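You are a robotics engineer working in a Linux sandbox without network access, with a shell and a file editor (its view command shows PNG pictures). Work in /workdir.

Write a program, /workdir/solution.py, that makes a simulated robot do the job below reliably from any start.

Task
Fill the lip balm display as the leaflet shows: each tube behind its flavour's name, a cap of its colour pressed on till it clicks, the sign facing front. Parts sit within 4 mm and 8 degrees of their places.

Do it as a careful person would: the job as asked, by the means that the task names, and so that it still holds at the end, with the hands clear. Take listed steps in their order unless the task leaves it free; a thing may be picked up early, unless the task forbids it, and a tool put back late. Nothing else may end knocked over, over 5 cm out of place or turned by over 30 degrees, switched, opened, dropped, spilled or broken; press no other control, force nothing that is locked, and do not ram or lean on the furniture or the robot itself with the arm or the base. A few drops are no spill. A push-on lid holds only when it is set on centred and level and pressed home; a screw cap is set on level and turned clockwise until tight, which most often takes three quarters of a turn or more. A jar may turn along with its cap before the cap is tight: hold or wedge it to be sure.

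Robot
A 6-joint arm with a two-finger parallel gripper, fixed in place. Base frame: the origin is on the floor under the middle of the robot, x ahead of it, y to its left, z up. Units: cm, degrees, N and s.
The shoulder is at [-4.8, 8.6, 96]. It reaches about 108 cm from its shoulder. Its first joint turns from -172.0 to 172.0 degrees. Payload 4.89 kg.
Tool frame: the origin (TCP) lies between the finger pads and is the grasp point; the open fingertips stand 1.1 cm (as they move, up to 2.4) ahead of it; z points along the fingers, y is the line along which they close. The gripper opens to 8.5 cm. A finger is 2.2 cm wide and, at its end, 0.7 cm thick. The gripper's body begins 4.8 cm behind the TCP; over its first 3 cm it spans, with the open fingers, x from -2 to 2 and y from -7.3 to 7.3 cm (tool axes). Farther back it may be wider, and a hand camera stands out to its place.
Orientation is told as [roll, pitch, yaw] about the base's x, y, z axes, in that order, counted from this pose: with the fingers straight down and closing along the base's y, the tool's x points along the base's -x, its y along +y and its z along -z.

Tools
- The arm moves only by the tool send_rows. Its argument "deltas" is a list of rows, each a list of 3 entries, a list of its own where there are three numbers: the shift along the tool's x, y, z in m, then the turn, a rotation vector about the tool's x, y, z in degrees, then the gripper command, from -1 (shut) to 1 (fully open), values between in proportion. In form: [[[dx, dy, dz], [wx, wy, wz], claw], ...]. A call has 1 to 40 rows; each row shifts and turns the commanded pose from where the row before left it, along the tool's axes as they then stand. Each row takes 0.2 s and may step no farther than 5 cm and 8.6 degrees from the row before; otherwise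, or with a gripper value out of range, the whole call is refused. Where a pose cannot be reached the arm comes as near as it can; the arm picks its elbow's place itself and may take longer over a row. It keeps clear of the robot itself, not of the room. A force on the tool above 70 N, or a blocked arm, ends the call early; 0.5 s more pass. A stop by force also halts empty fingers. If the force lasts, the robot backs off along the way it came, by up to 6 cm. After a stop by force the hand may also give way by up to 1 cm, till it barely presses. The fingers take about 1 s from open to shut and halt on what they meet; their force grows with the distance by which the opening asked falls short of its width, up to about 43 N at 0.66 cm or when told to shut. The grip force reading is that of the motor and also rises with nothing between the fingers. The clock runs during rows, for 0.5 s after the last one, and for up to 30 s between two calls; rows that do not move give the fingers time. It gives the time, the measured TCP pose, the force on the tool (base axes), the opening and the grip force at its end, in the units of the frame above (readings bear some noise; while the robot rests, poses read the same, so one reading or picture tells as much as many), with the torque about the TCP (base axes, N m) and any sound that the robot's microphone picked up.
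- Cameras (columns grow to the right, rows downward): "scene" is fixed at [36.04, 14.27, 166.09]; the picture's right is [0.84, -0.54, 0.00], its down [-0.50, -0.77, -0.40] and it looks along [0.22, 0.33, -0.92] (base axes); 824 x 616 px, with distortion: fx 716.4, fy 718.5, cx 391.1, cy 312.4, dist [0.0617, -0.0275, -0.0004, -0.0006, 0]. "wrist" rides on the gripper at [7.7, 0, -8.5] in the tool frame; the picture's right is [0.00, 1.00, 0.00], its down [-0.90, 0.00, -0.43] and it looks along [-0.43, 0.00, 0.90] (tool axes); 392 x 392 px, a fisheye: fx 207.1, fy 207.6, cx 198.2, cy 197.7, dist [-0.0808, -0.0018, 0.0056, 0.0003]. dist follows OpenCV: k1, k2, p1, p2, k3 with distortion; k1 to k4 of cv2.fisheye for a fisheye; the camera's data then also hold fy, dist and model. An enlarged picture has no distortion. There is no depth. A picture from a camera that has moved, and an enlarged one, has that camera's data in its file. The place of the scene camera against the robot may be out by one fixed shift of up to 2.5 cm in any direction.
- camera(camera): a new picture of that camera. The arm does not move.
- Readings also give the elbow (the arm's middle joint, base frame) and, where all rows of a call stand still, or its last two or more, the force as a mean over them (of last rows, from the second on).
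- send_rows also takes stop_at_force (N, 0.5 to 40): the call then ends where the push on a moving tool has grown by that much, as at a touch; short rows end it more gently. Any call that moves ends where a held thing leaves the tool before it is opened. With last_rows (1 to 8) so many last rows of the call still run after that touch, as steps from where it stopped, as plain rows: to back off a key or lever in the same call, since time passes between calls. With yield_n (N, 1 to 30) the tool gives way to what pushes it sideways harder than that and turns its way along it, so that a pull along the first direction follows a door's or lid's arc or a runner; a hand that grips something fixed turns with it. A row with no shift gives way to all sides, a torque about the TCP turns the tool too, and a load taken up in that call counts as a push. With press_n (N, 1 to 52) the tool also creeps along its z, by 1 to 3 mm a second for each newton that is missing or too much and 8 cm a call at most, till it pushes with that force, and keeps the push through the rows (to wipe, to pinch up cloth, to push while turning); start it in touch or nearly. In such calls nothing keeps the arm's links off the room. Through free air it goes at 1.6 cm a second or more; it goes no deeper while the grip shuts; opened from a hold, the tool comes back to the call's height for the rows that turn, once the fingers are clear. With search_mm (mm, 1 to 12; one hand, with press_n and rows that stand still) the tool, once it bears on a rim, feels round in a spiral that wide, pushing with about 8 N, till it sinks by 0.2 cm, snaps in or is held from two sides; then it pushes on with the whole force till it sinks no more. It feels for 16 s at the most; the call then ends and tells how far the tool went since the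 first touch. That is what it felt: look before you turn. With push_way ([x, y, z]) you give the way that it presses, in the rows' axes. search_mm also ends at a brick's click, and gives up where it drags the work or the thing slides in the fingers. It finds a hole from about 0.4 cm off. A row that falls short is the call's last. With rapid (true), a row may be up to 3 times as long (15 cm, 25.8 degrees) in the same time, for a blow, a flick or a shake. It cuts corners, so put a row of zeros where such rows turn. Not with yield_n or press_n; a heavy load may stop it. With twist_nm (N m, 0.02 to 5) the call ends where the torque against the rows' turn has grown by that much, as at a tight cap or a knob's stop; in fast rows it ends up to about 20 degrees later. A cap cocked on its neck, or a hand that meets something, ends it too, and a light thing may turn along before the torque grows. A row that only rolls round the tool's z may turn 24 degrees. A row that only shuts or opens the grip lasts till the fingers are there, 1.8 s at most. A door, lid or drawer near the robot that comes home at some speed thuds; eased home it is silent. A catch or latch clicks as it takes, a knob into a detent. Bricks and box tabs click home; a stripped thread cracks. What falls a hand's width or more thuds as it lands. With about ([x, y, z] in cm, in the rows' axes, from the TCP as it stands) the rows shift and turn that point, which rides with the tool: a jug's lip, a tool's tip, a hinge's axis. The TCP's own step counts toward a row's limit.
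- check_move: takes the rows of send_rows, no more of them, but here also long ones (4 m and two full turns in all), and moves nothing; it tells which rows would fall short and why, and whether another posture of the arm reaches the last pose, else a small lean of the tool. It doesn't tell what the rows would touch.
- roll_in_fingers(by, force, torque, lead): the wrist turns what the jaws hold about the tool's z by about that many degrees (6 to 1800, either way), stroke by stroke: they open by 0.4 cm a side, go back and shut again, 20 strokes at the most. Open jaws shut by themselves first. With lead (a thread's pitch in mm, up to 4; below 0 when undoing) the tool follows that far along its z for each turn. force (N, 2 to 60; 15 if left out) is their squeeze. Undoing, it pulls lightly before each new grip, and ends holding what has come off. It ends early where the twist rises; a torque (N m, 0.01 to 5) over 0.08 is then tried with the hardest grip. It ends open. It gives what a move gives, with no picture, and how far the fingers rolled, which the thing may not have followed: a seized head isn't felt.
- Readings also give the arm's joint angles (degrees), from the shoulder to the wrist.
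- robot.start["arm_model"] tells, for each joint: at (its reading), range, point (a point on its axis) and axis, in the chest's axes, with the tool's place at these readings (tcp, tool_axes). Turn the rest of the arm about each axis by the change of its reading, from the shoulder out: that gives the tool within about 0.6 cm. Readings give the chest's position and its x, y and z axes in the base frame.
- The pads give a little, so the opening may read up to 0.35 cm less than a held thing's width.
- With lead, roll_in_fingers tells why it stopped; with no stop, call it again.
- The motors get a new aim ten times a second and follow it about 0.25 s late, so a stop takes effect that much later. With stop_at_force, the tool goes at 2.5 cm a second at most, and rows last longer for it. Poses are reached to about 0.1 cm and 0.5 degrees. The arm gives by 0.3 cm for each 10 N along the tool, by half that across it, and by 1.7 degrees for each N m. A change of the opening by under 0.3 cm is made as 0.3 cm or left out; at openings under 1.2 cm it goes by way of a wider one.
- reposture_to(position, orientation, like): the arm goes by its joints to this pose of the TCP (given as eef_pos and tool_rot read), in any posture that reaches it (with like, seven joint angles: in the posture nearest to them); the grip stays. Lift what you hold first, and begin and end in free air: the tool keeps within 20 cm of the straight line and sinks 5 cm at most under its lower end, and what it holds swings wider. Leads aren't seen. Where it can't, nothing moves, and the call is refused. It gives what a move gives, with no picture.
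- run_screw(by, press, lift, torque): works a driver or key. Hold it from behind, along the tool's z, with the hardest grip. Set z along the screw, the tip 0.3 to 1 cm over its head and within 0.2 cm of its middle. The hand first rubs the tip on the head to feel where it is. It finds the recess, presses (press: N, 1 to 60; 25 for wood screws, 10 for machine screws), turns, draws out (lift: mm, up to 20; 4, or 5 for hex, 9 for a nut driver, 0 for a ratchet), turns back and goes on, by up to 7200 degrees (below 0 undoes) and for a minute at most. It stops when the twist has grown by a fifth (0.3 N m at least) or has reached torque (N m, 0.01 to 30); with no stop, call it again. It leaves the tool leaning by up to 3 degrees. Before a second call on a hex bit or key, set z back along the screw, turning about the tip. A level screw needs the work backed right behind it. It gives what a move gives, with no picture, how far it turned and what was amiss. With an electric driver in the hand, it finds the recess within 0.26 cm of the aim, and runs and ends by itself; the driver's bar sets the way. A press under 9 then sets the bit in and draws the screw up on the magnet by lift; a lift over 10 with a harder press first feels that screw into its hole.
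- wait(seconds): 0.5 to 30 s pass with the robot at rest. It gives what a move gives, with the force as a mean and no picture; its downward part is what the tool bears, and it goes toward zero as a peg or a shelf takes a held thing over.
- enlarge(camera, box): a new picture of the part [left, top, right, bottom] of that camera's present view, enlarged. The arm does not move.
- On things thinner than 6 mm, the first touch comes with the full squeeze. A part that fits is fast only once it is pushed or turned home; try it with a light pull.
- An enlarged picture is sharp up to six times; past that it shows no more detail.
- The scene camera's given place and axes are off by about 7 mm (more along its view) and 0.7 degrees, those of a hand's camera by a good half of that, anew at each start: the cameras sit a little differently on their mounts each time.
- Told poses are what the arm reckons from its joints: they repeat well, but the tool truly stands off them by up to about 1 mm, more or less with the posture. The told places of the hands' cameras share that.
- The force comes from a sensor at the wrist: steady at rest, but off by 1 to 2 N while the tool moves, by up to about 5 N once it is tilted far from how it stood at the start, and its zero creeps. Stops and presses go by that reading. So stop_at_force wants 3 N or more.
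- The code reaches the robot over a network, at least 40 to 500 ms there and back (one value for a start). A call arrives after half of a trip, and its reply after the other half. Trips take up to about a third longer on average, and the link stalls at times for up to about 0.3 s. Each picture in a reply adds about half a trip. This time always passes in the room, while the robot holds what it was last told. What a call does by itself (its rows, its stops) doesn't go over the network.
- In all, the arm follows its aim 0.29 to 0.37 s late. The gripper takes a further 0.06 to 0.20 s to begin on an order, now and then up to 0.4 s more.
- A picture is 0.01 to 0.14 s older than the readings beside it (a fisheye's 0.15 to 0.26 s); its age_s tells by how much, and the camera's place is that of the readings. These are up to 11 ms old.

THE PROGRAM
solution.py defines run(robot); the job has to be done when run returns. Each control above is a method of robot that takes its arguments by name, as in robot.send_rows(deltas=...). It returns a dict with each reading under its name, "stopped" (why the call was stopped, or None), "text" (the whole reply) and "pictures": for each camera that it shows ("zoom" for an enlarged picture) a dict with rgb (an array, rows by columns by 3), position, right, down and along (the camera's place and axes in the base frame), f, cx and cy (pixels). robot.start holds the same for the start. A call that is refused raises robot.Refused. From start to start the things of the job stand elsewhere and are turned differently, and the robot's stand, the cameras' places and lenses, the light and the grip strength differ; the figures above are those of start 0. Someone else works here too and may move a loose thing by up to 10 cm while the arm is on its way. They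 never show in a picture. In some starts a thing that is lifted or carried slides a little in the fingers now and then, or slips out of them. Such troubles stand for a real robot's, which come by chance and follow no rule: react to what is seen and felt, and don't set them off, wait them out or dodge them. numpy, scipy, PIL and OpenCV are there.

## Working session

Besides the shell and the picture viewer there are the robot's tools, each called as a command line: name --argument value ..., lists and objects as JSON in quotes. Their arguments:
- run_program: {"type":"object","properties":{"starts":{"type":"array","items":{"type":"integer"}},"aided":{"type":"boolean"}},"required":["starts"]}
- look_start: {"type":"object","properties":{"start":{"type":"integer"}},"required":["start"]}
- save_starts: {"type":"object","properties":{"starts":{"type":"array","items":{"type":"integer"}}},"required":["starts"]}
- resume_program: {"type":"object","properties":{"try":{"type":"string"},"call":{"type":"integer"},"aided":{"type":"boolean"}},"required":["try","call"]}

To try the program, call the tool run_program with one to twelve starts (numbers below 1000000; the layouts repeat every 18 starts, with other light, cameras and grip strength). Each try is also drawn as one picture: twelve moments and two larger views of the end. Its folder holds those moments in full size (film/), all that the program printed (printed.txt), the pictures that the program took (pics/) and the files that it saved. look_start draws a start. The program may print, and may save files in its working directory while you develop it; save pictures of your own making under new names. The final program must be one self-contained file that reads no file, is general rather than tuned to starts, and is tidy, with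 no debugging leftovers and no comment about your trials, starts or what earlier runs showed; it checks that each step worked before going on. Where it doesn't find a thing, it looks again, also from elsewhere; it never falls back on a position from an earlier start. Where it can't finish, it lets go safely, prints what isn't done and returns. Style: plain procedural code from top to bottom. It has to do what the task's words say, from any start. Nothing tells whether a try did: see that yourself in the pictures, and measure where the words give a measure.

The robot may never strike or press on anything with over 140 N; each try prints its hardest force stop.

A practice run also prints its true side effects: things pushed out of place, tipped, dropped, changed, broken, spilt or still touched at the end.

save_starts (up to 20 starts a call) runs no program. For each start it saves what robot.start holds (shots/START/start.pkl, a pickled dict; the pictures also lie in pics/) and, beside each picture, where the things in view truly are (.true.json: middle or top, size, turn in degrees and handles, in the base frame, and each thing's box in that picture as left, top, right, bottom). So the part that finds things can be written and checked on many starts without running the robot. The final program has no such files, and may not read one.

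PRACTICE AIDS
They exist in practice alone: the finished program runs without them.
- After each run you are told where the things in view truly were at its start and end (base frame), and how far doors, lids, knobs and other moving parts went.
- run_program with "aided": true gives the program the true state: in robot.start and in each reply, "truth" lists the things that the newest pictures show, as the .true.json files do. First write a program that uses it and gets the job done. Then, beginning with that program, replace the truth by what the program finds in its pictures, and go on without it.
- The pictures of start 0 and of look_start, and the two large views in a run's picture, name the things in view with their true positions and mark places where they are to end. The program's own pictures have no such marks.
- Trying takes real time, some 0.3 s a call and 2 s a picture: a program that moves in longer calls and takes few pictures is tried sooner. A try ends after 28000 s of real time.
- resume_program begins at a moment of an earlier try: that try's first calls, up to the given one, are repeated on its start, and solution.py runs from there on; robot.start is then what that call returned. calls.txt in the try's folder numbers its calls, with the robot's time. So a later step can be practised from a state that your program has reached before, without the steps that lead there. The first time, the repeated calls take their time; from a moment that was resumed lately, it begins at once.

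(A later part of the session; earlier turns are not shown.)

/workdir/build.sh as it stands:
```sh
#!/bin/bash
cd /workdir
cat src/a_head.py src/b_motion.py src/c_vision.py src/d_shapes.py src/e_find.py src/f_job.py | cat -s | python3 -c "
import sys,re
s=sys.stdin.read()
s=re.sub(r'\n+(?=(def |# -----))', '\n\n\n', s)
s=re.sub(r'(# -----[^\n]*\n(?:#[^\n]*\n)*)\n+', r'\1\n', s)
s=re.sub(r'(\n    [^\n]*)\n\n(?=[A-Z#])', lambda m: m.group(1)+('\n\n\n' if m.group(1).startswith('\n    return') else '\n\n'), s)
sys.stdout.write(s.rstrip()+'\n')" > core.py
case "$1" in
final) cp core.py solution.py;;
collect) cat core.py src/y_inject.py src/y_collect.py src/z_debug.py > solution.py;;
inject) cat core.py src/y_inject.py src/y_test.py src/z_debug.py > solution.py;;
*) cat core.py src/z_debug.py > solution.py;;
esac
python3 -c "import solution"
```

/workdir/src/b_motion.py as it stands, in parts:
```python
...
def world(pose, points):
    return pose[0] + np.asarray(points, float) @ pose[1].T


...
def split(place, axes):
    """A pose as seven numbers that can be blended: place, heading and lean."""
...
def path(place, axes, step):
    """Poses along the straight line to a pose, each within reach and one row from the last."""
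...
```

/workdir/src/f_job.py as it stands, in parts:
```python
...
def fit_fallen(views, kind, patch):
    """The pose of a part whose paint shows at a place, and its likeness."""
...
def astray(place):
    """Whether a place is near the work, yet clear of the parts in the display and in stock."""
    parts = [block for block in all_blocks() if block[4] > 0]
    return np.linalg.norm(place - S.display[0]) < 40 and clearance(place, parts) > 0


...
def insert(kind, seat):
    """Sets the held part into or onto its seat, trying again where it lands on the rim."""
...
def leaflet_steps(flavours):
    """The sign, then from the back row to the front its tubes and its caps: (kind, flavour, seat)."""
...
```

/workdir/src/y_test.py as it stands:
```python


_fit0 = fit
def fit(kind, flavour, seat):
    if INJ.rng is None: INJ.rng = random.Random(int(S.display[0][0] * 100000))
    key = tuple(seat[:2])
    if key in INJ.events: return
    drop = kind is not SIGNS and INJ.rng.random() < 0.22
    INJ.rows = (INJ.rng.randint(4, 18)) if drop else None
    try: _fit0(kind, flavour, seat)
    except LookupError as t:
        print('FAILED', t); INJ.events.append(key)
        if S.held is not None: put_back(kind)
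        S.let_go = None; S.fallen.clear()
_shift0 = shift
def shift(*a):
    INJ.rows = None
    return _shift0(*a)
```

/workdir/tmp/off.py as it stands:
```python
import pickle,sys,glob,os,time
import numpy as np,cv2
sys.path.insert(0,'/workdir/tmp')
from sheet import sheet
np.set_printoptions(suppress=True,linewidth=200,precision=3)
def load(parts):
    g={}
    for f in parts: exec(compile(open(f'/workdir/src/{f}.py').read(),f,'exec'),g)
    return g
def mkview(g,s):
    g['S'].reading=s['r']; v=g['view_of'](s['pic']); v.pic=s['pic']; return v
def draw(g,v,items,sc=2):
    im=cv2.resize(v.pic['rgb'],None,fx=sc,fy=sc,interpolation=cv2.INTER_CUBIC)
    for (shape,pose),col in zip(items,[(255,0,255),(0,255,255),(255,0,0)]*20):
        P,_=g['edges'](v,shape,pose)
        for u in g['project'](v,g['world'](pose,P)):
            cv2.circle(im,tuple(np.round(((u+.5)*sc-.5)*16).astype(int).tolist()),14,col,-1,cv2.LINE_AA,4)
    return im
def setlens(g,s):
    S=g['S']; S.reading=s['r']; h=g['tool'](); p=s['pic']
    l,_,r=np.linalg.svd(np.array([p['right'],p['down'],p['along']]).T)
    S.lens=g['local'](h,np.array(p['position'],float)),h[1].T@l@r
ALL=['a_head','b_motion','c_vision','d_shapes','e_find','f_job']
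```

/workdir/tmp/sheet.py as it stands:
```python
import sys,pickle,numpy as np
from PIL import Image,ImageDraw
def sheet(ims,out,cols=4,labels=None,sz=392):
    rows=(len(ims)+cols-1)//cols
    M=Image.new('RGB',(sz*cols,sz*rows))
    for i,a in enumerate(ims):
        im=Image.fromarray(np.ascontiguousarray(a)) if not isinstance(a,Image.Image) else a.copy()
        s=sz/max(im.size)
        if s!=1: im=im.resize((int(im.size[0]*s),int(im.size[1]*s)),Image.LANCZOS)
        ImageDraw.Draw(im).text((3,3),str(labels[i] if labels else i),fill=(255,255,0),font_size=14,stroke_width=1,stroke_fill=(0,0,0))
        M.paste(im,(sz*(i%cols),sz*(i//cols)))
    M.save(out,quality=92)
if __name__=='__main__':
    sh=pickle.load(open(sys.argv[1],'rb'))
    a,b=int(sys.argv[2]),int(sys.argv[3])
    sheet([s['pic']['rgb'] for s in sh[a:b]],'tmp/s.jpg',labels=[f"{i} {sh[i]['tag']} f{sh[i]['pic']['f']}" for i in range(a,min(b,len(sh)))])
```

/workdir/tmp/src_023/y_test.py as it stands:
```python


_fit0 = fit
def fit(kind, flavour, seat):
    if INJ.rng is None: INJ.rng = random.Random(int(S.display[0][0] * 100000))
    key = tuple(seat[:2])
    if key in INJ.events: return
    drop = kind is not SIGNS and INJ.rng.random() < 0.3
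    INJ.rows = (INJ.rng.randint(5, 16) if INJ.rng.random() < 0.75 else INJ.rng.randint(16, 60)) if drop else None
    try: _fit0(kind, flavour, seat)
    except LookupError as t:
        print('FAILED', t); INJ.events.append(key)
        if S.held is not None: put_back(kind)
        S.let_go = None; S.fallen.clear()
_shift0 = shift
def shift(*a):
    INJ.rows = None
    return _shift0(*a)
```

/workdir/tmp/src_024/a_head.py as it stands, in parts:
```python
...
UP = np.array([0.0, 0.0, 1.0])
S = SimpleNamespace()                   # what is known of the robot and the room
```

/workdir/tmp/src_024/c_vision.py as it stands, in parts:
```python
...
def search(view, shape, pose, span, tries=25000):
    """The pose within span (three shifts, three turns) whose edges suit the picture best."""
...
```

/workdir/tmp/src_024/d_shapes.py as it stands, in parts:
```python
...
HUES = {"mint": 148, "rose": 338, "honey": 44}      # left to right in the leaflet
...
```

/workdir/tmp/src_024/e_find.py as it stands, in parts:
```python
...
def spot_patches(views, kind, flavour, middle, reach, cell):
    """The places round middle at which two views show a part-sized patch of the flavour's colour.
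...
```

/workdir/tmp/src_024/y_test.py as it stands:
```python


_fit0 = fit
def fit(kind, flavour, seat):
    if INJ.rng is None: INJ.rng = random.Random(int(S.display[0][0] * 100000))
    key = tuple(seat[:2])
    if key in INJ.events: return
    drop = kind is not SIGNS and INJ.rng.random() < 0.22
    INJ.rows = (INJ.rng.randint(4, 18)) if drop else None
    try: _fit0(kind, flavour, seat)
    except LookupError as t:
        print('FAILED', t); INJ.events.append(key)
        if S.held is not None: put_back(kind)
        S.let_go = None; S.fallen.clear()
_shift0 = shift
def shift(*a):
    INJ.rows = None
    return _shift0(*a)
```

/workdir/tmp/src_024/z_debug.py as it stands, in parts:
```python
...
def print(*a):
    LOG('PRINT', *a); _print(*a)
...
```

```bash
cd /workdir && cat > tmp/x10.py <<'EOF'
import sys,re
sys.path.insert(0,'/workdir/tmp')
from off import *
from multiprocessing import Pool
cv2.setNumThreads(1)
g=load(ALL); globals().update({k:v for k,v in g.items() if not k.startswith('__')})
jobs=[]
for d in sorted(glob.glob('runs/02[04]*_start*')+glob.glob('runs/019*_start*')):
    if not os.path.exists(d+'/log.txt'): continue
    prev=''
    for l in open(d+'/log.txt'):
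        m=re.search(r'#(\d+) examine \[(.*?)\] -> (None)(.*)',l)
        if m and 'fallen like' in prev: jobs.append((d,int(m[1]),np.array(eval(m[2])),prev.split()[-1],m[4].strip()[:70]))
        prev=l
def one(j):
    d,n,guess,old,tr=j
    sh=pickle.load(open(d+'/shots.pkl','rb')); setlens(g,sh[0])
    s=sh[n]; S.mount=s['mount']; S.white=s['white']; S.display=s['display']; S.table=S.display[0][2]; S.fitted=[]; S.waiting={'tube':[],'cap':[]}
    tag=s['tag'].split()[0]
    for kind,fl,seat in leaflet_steps(list(HUES)):
        if f"{kind.name[0]}{fl[0]}{seat[1]:.0f}"==tag: break
        S.fitted=[p for p in S.fitted if np.any(p[1][:2]!=seat[:2])]+[(kind,seat)]
    if not astray(guess): return None
    views=[mkview(g,sh[i]) for i in (n-2,n-1,n)]
    ps=[p for p in spot_patches(views,kind,fl,guess,(5,3),0.1) if astray(p)]
    if not ps: return None
    pose,like=fit_fallen(views,kind,min(ps,key=lambda p:np.linalg.norm(p-guess)))
    m=world(pose,kind.height/2*UP)
    return f"{d[5:]} #{n} {tag} old {old} new {like:.2f} {m.round(1)} astray {astray(m)} {tr}"
if __name__=='__main__':
    print(len(jobs))
    for o in Pool(2).map(one,jobs):
        if o: print(o)
EOF
timeout 560 python3 tmp/x10.py
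```

```text
218
019_start110 #42 tm3 old 0.31 new 0.19 [65.4 74.  78. ] astray True []
019_start110 #45 tm3 old 0.16 new 0.15 [74.9 74.9 76.2] astray True []
019_start110 #58 tm3 old 0.3 new 0.21 [66.5 74.8 75.8] astray True []
019_start110 #61 tm3 old 0.11 new 0.13 [74.4 74.5 76.9] astray True []
019_start110 #74 tm3 old 0.35 new 0.19 [66.1 74.2 77.5] astray True []
019_start110 #77 tm3 old 0.16 new 0.13 [74.  73.6 78.4] astray True []
019_start110 #90 tm3 old 0.29 new 0.24 [65.9 73.5 77.1] astray True []
019_start110 #93 tm3 old 0.17 new 0.17 [75.2 74.8 76. ] astray True []
019_start110 #106 tm3 old 0.24 new 0.20 [66.4 74.6 76.1] astray True []
019_start110 #109 tm3 old 0.11 new 0.12 [74.5 74.5 77. ] astray True []
019_start110 #122 tm3 old 0.34 new 0.18 [65.7 74.1 77.6] astray True []
019_start110 #125 tm3 old 0.1 new 0.12 [74.4 74.4 77.2] astray True []
019_start110 #196 ch3 old 0.23 new 0.25 [61.4 -2.7 76.1] astray True []
019_start110 #199 ch3 old 0.28 new 0.30 [61.6  0.4 75.8] astray True []
019_start110 #209 ch3 old 0.24 new 0.27 [61.4 -2.9 75.7] astray True []
019_start110 #212 ch3 old 0.29 new 0.31 [61.7 -0.1 75.9] astray True []
019_start110 #222 ch3 old 0.25 new 0.27 [61.5 -3.  75.5] astray True []
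019_start110 #225 ch3 old 0.3 new 0.31 [61.5  0.3 75.5] astray True []
019_start110 #235 ch3 old 0.25 new 0.25 [61.9 -2.8 75.3] astray True []
019_start110 #238 ch3 old 0.31 new 0.33 [61.7 -0.  76. ] astray True []
019_start110 #248 ch3 old 0.27 new 0.30 [61.8 -2.7 75.4] astray True []
019_start110 #251 ch3 old 0.31 new 0.31 [61.5  0.3 75.6] astray True []
019_start110 #261 ch3 old 0.24 new 0.24 [61.1 -3.  75.2] astray True []
019_start110 #264 ch3 old 0.29 new 0.31 [61.4  0.4 75.3] astray True []
019_start110 #274 ch3 old 0.26 new 0.26 [61.6 -2.9 75.5] astray True []
019_start110 #277 ch3 old 0.29 new 0.32 [61.7 -0.  75.9] astray True []
019_start110 #287 ch3 old 0.24 new 0.27 [61.5 -3.  76.1] astray True []
019_start110 #290 ch3 old 0.31 new 0.32 [61.4  0.3 75.4] astray True []
019_start110 #381 cm-6 old 0.22 new 0.17 [67.5 74.5 74.4] astray True []
019_start110 #398 cm-6 old 0.23 new 0.28 [67.7 73.4 74.3] astray True []
019_start19 #166 tm-6 old 0.2 new 0.20 [64.6 45.2 74.1] astray True [('green cap', [64.1, 44.6, 74.8], 90, 124.0)]
019_start19 #190 tm-6 old 0.15 new 0.22 [59.4 38.3 73.7] astray True []
019_start19 #193 tm-6 old 0.19 new 0.15 [59.1 38.  74.9] astray True []
019_start22 #41 tm3 old 0.36 new 0.34 [54.6 24.7 76.1] astray True [('green cap', [54.6, 24.9, 75.3], 0, -82.0)]
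019_start22 #47 tm3 old 0.29 new 0.33 [62.1 30.2 76.9] astray True [('green cap', [62.2, 30.1, 75.3], 0, -82.0)]
019_start22 #50 tm3 old 0.14 new 0.15 [84.8 86.6 78.3] astray True []
019_start22 #53 tm3 old 0.36 new 0.34 [57.4 33.8 76.9] astray True [('green cap', [57.6, 33.7, 75.3], 0, -82.0)]
019_start22 #56 tm3 old 0.16 new 0.23 [87.2 88.4 79.6] astray False []
019_start22 #69 tm3 old 0.15 new 0.20 [77.8 88.8 74.6] astray True []
019_start22 #72 tm3 old 0.25 new 0.38 [54.4 25.  77.4] astray True [('green cap', [54.6, 24.9, 75.3], 0, -82.0)]
019_start22 #75 tm3 old 0.32 new 0.34 [62.1 30.2 76.8] astray True [('green cap', [62.2, 30.1, 75.3], 0, -82.0)]
019_start22 #78 tm3 old 0.25 new 0.33 [57.4 33.8 77.1] astray True [('green cap', [57.6, 33.7, 75.3], 0, -82.0)]
019_start22 #84 tm3 old 0.27 new 0.15 [88.7 46.3 77. ] astray True []
019_start22 #94 tm3 old 0.27 new 0.35 [54.6 24.6 75.9] astray True [('green cap', [54.6, 24.9, 75.3], 0, -82.0)]
019_start22 #97 tm3 old 0.14 new 0.19 [77.1 87.8 76.4] astray True []
019_start22 #100 tm3 old 0.15 new 0.21 [86.2 87.5 76.9] astray True []
019_start22 #103 tm3 old 0.35 new 0.35 [62.1 30.2 76.7] astray True [('green cap', [62.2, 30.1, 75.3], 0, -82.0)]
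019_start22 #106 tm3 old 0.27 new 0.35 [57.4 34.1 76.4] astray True [('green cap', [57.6, 33.7, 75.3], 0, -82.0)]
019_start22 #109 tm3 old 0.08 new 0.10 [84.6 86.1 78.4] astray True []
019_start22 #112 tm3 old 0.2 new 0.21 [84.3 46.2 83.4] astray True []
019_start22 #122 tm3 old 0.16 new 0.22 [77.5 88.6 74.9] astray True []
019_start22 #125 tm3 old 0.25 new 0.41 [54.4 25.1 77.6] astray True [('green cap', [54.6, 24.9, 75.3], 0, -82.0)]
019_start22 #128 tm3 old 0.29 new 0.35 [57.4 33.8 77. ] astray True [('green cap', [57.6, 33.7, 75.3], 0, -82.0)]
019_start22 #131 tm3 old 0.29 new 0.35 [62.3 30.6 76.3] astray True [('green cap', [62.2, 30.1, 75.3], 0, -82.0)]
019_start22 #137 tm3 old 0.22 new 0.18 [89.3 47.2 76. ] astray True []
019_start22 #140 tm3 old 0.21 new 0.21 [84.6 46.2 83. ] astray True []
019_start22 #143 tm3 old 0.36 new 0.49 [77.4 59.7 74.7] astray True [('mint lip balm', [77.4, 59.6, 74.8], 90, -60.0)]
019_start22 #146 tm3 old 0.12 new 0.13 [88.8 49.5 77.3] astray True []
019_start22 #149 tm3 old 0.49 new 0.48 [67.3 67.7 77.7] astray True []
019_start22 #173 tm3 old 0.35 new 0.32 [57.3 34.  76.5] astray True [('green cap', [57.6, 33.7, 75.3], 0, -82.0)]
019_start22 #176 tm3 old 0.26 new 0.28 [84.4 86.1 80.6] astray True []
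019_start22 #179 tm3 old 0.18 new 0.22 [84.7 87.3 77.9] astray True []
019_start22 #182 tm3 old 0.18 new 0.26 [68.  54.  74.5] astray True []
019_start22 #185 tm3 old 0.15 new 0.25 [67.8 54.  74.8] astray True []
019_start22 #188 tm3 old 0.13 new 0.18 [89.  52.  74.9] astray True []
019_start22 #250 tm-2 old 0.21 new 0.24 [84.8 45.9 82.8] astray True []
019_start22 #253 tm-2 old 0.21 new 0.20 [88.7 47.3 77.1] astray True []
019_start22 #262 tm-2 old 0.14 new 0.27 [88.3 49.6 75.9] astray True []
019_start22 #285 tm-2 old 0.13 new 0.27 [84.5 56.4 83.1] astray True [('mint lip balm', [78.5, 54.8, 80.9], 0, -52.0), ('green cap', [78.5,
019_start22 #288 tm-2 old 0.16 new 0.22 [77.7 88.8 74.6] astray True []
019_start22 #291 tm-2 old 0.19 new 0.15 [81.6 56.3 78.5] astray True []
019_start22 #297 tm-2 old 0.11 new 0.02 [85.3 86.4 78.7] astray True []
019_start22 #303 tm-2 old 0.13 new 0.14 [86.6 45.3 80.5] astray True []
019_start22 #313 tm-2 old 0.14 new 0.20 [77.9 87.  75.7] astray True []
019_start22 #319 tm-2 old 0.15 new 0.17 [90.4 53.7 73.8] astray True []
019_start22 #335 tm-2 old 0.35 new 0.50 [77.7 59.9 74.2] astray True [('mint lip balm', [77.4, 59.6, 74.8], 90, -60.0)]
019_start22 #341 tm-2 old 0.25 new 0.24 [84.6 45.8 83.1] astray True []
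019_start22 #357 tm-2 old 0.18 new 0.18 [89.4 52.2 75.9] astray True []
019_start22 #360 tm-2 old 0.21 new 0.26 [84.6 45.7 83.1] astray True []
019_start22 #363 tm-2 old 0.2 new 0.26 [89.6 48.  75.1] astray True []
019_start22 #369 tm-2 old 0.36 new 0.56 [79.3 60.5 73.2] astray True [('mint lip balm', [77.4, 59.6, 74.8], 90, -60.0)]
019_start22 #372 tm-2 old 0.25 new 0.24 [90.4 51.5 76.1] astray True []
019_start22 #390 tm-2 old 0.15 new 0.22 [67.4 53.7 75.8] astray True []
019_start22 #396 tm-2 old 0.13 new 0.27 [84.6 55.4 83.5] astray True [('mint lip balm', [78.5, 54.7, 80.9], 0, -52.0), ('green cap', [78.5,
019_start22 #402 tm-2 old 0.12 new 0.22 [88.  52.7 77.7] astray True []
019_start22 #405 tm-2 old 0.18 new 0.30 [83.7 58.8 72.3] astray True []
019_start22 #408 tm-2 old 0.21 new 0.13 [84.  86.1 79.3] astray True []
019_start22 #417 tm-2 old 0.15 new 0.26 [81.6 56.7 79. ] astray True []
019_start22 #459 tm-2 old 0.15 new 0.21 [77.7 88.8 74.6] astray True []
019_start22 #472 tm-2 old 0.15 new 0.21 [77.5 88.6 74.9] astray True []
019_start22 #478 tm-2 old 0.35 new 0.48 [77.6 59.8 74.3] astray True [('mint lip balm', [77.4, 59.6, 74.8], 90, -60.0)]
019_start22 #481 tm-2 old 0.28 new 0.22 [89.1 47.6 76. ] astray True []
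019_start22 #484 tm-2 old 0.15 new 0.15 [90.5 50.2 74.1] astray True []
019_start22 #508 tm-2 old 0.13 new 0.31 [84.  55.7 84.1] astray True [('mint lip balm', [78.4, 54.7, 80.9], 0, -52.0), ('green cap', [78.4,
019_start22 #514 tm-2 old 0.27 new 0.25 [85.3 87.2 79.5] astray True []
019_start22 #517 tm-2 old 0.14 new 0.19 [88.9 52.1 77.7] astray True []
019_start22 #520 tm-2 old 0.17 new 0.23 [87.1 49.3 78. ] astray True []
019_start22 #523 tm-2 old 0.24 new 0.22 [90.3 49.8 74.5] astray True []
019_start22 #526 tm-2 old 0.22 new 0.17 [90.9 50.2 73.1] astray True []
019_start22 #529 tm-2 old 0.23 new 0.29 [68.7 54.2 75.5] astray True []
019_start22 #532 tm-2 old 0.18 new 0.25 [67.9 54.1 74.8] astray True []
019_start22 #541 tm-2 old 0.17 new 0.29 [80.3 56.7 80.2] astray True []
019_start22 #550 tm-2 old 0.16 new 0.18 [85.2 86.7 79.2] astray True []
019_start22 #556 tm-2 old 0.21 new 0.25 [84.5 45.9 83.2] astray True []
019_start22 #597 tm-6 old 0.16 new 0.22 [84.8 87.1 77.8] astray True []
019_start22 #600 tm-6 old 0.36 new 0.46 [77.3 59.7 74.9] astray True [('mint lip balm', [77.4, 59.6, 74.8], 90, -60.0)]
019_start22 #603 tm-6 old 0.16 new 0.14 [90.  47.6 74.8] astray True []
019_start22 #606 tm-6 old 0.12 new 0.17 [87.9 59.4 76.3] astray True []
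019_start22 #609 tm-6 old 0.12 new 0.18 [91.  53.  72.7] astray True []
019_start22 #624 tm-6 old 0.22 new 0.42 [80.4 56.7 80.1] astray True []
019_start22 #630 tm-6 old 0.19 new 0.30 [68.3 54.2 73.7] astray True []
019_start22 #633 tm-6 old 0.13 new 0.20 [67.8 54.1 75. ] astray True []
019_start22 #642 tm-6 old 0.25 new 0.29 [74.9 54.9 81.2] astray True [('mint lip balm', [78.4, 54.7, 80.9], 0, -52.0), ('green cap', [78.4,
019_start22 #645 tm-6 old 0.24 new 0.26 [79.3 55.  83.6] astray True [('mint lip balm', [74.1, 54.3, 79.7], 0, -122.0), ('green cap', [74.1
019_start22 #651 tm-6 old 0.15 new 0.15 [86.2 59.  80.8] astray True []
019_start22 #654 tm-6 old 0.2 new 0.11 [77.9 55.5 76.8] astray True []
019_start22 #657 tm-6 old 0.16 new 0.22 [83.9 59.  71.9] astray True []
019_start22 #660 tm-6 old 0.21 new 0.12 [83.4 57.1 77. ] astray True []
019_start22 #663 tm-6 old 0.16 new 0.23 [84.1 86.4 78.7] astray True []
019_start22 #669 tm-6 old 0.15 new 0.28 [79.3 55.1 83.3] astray True []
019_start22 #672 tm-6 old 0.2 new 0.27 [85.9 45.3 83.3] astray True []
019_start22 #678 tm-6 old 0.2 new 0.22 [75.8 54.8 80.7] astray True []
019_start22 #681 tm-6 old 0.13 new 0.16 [90.3 50.6 73. ] astray True []
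019_start22 #734 ch-6 old 0.24 new 0.23 [66.3 12.5 76.3] astray True []
019_start25 #158 cm-6 old 0.21 new 0.27 [59.  75.9 75.9] astray True []
019_start25 #173 cm-6 old 0.15 new 0.19 [60.3 77.2 74.8] astray True []
019_start25 #198 cm-6 old 0.23 new 0.20 [58.7 78.  74.5] astray True []
019_start25 #201 cm-6 old 0.21 new 0.26 [61.  75.9 75.5] astray True []
019_start25 #226 cm-6 old 0.28 new 0.31 [58.1 76.6 75.8] astray True []
019_start25 #239 cm-6 old 0.22 new 0.27 [60.6 76.2 74.9] astray True []
019_start25 #267 cm-6 old 0.11 new 0.20 [58.4 77.9 74.9] astray True []
019_start25 #270 cm-6 old 0.16 new 0.18 [60.6 77.3 74.6] astray True []
020_start19 #122 th-2 old 0.26 new 0.26 [56.2 -1.6 75.9] astray True []
020_start19 #351 tm-6 old 0.19 new 0.22 [62.6 38.  75.6] astray True []
020_start19 #363 tm-6 old 0.19 new 0.19 [72.  38.2 75. ] astray True []
020_start22 #118 tr-6 old 0.1 new 0.22 [68.6 48.6 74.7] astray True []
020_start22 #152 th-6 old 0.2 new 0.20 [65.9 13.  76.7] astray True []
024_start27 #94 th-2 old 0.2 new 0.20 [56.3  8.1 75.6] astray True []
024_start27 #97 th-2 old 0.31 new 0.38 [56.3 54.2 74.8] astray True [('honey lip balm', [56.2, 54.3, 74.8], 90, -91.0)]
024_start27 #103 th-2 old 0.24 new 0.32 [60.  39.8 75.6] astray True []
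024_start27 #115 th-2 old 0.32 new 0.39 [56.3 54.2 74.7] astray True []
024_start27 #163 th-6 old 0.23 new 0.23 [56.2  8.1 75.9] astray True []
024_start27 #166 th-6 old 0.32 new 0.40 [56.3 54.1 74.9] astray True [('honey lip balm', [56.2, 54.3, 74.8], 90, -91.0)]
024_start27 #169 th-6 old 0.08 new 0.09 [69.3 43.4 75.9] astray True []
024_start27 #175 th-6 old 0.23 new 0.29 [60.  39.8 75.5] astray True []
024_start27 #184 th-6 old 0.08 new 0.11 [72.2 42.1 78.3] astray True []
024_start27 #193 th-6 old 0.32 new 0.37 [56.3 54.1 74.8] astray True []
024_start27 #196 th-6 old 0.09 new 0.09 [69.6 43.4 76.1] astray True []
024_start27 #205 th-6 old 0.33 new 0.38 [56.2 54.2 74.8] astray True [('honey lip balm', [56.2, 54.3, 74.8], 90, -91.0)]
024_start29 #102 tm-2 old 0.27 new 0.34 [68.7 50.4 80.8] astray False []
024_start29 #108 tm-2 old 0.23 new 0.18 [59.8 84.2 77.9] astray True []
024_start29 #111 tm-2 old 0.26 new 0.27 [73.1 50.3 85.1] astray True []
024_start29 #132 tm-2 old 0.13 new 0.20 [57.8 51.6 76. ] astray True []
024_start29 #138 tm-2 old 0.23 new 0.24 [69.1 82.7 75. ] astray True []
024_start29 #141 tm-2 old 0.26 new 0.35 [52.8 30.4 76.9] astray True [('green cap', [52.9, 30.4, 75.3], 0, -106.0)]
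```

```bash
cd /workdir && ./build.sh final && wc -l solution.py && grep -n -i -E "debug|trial|start [0-9]|LOG\(|DB\.|truth|pickle|open\(|INJ" solution.py; awk 'length>118' solution.py; python3 - <<'EOF'
import ast
t=ast.parse(open('/workdir/solution.py').read())
defs={n.name for n in t.body if isinstance(n,ast.FunctionDef)}|{x.id for n in t.body if isinstance(n,ast.Assign) for tg in n.targets for x in ast.walk(tg) if isinstance(x,ast.Name)}
used={n.id for n in ast.walk(t) if isinstance(n,ast.Name) and isinstance(n.ctx,ast.Load)}
print('unused',defs-used)
EOF
cp solution.py tmp/final_025.py
```

```text
1361 solution.py
430:    def trial(q):
435:        tried = trial(q)
441:        matches = [match(view, shape, start, reach) for view, start in zip(views, starts or [trial(q)] * len(views))]
449:    return trial(q)
602:    light = np.log(rgb + 8)
1041:    light, blocks = np.log(rgb + 8), all_blocks()
unused {'run'}
```

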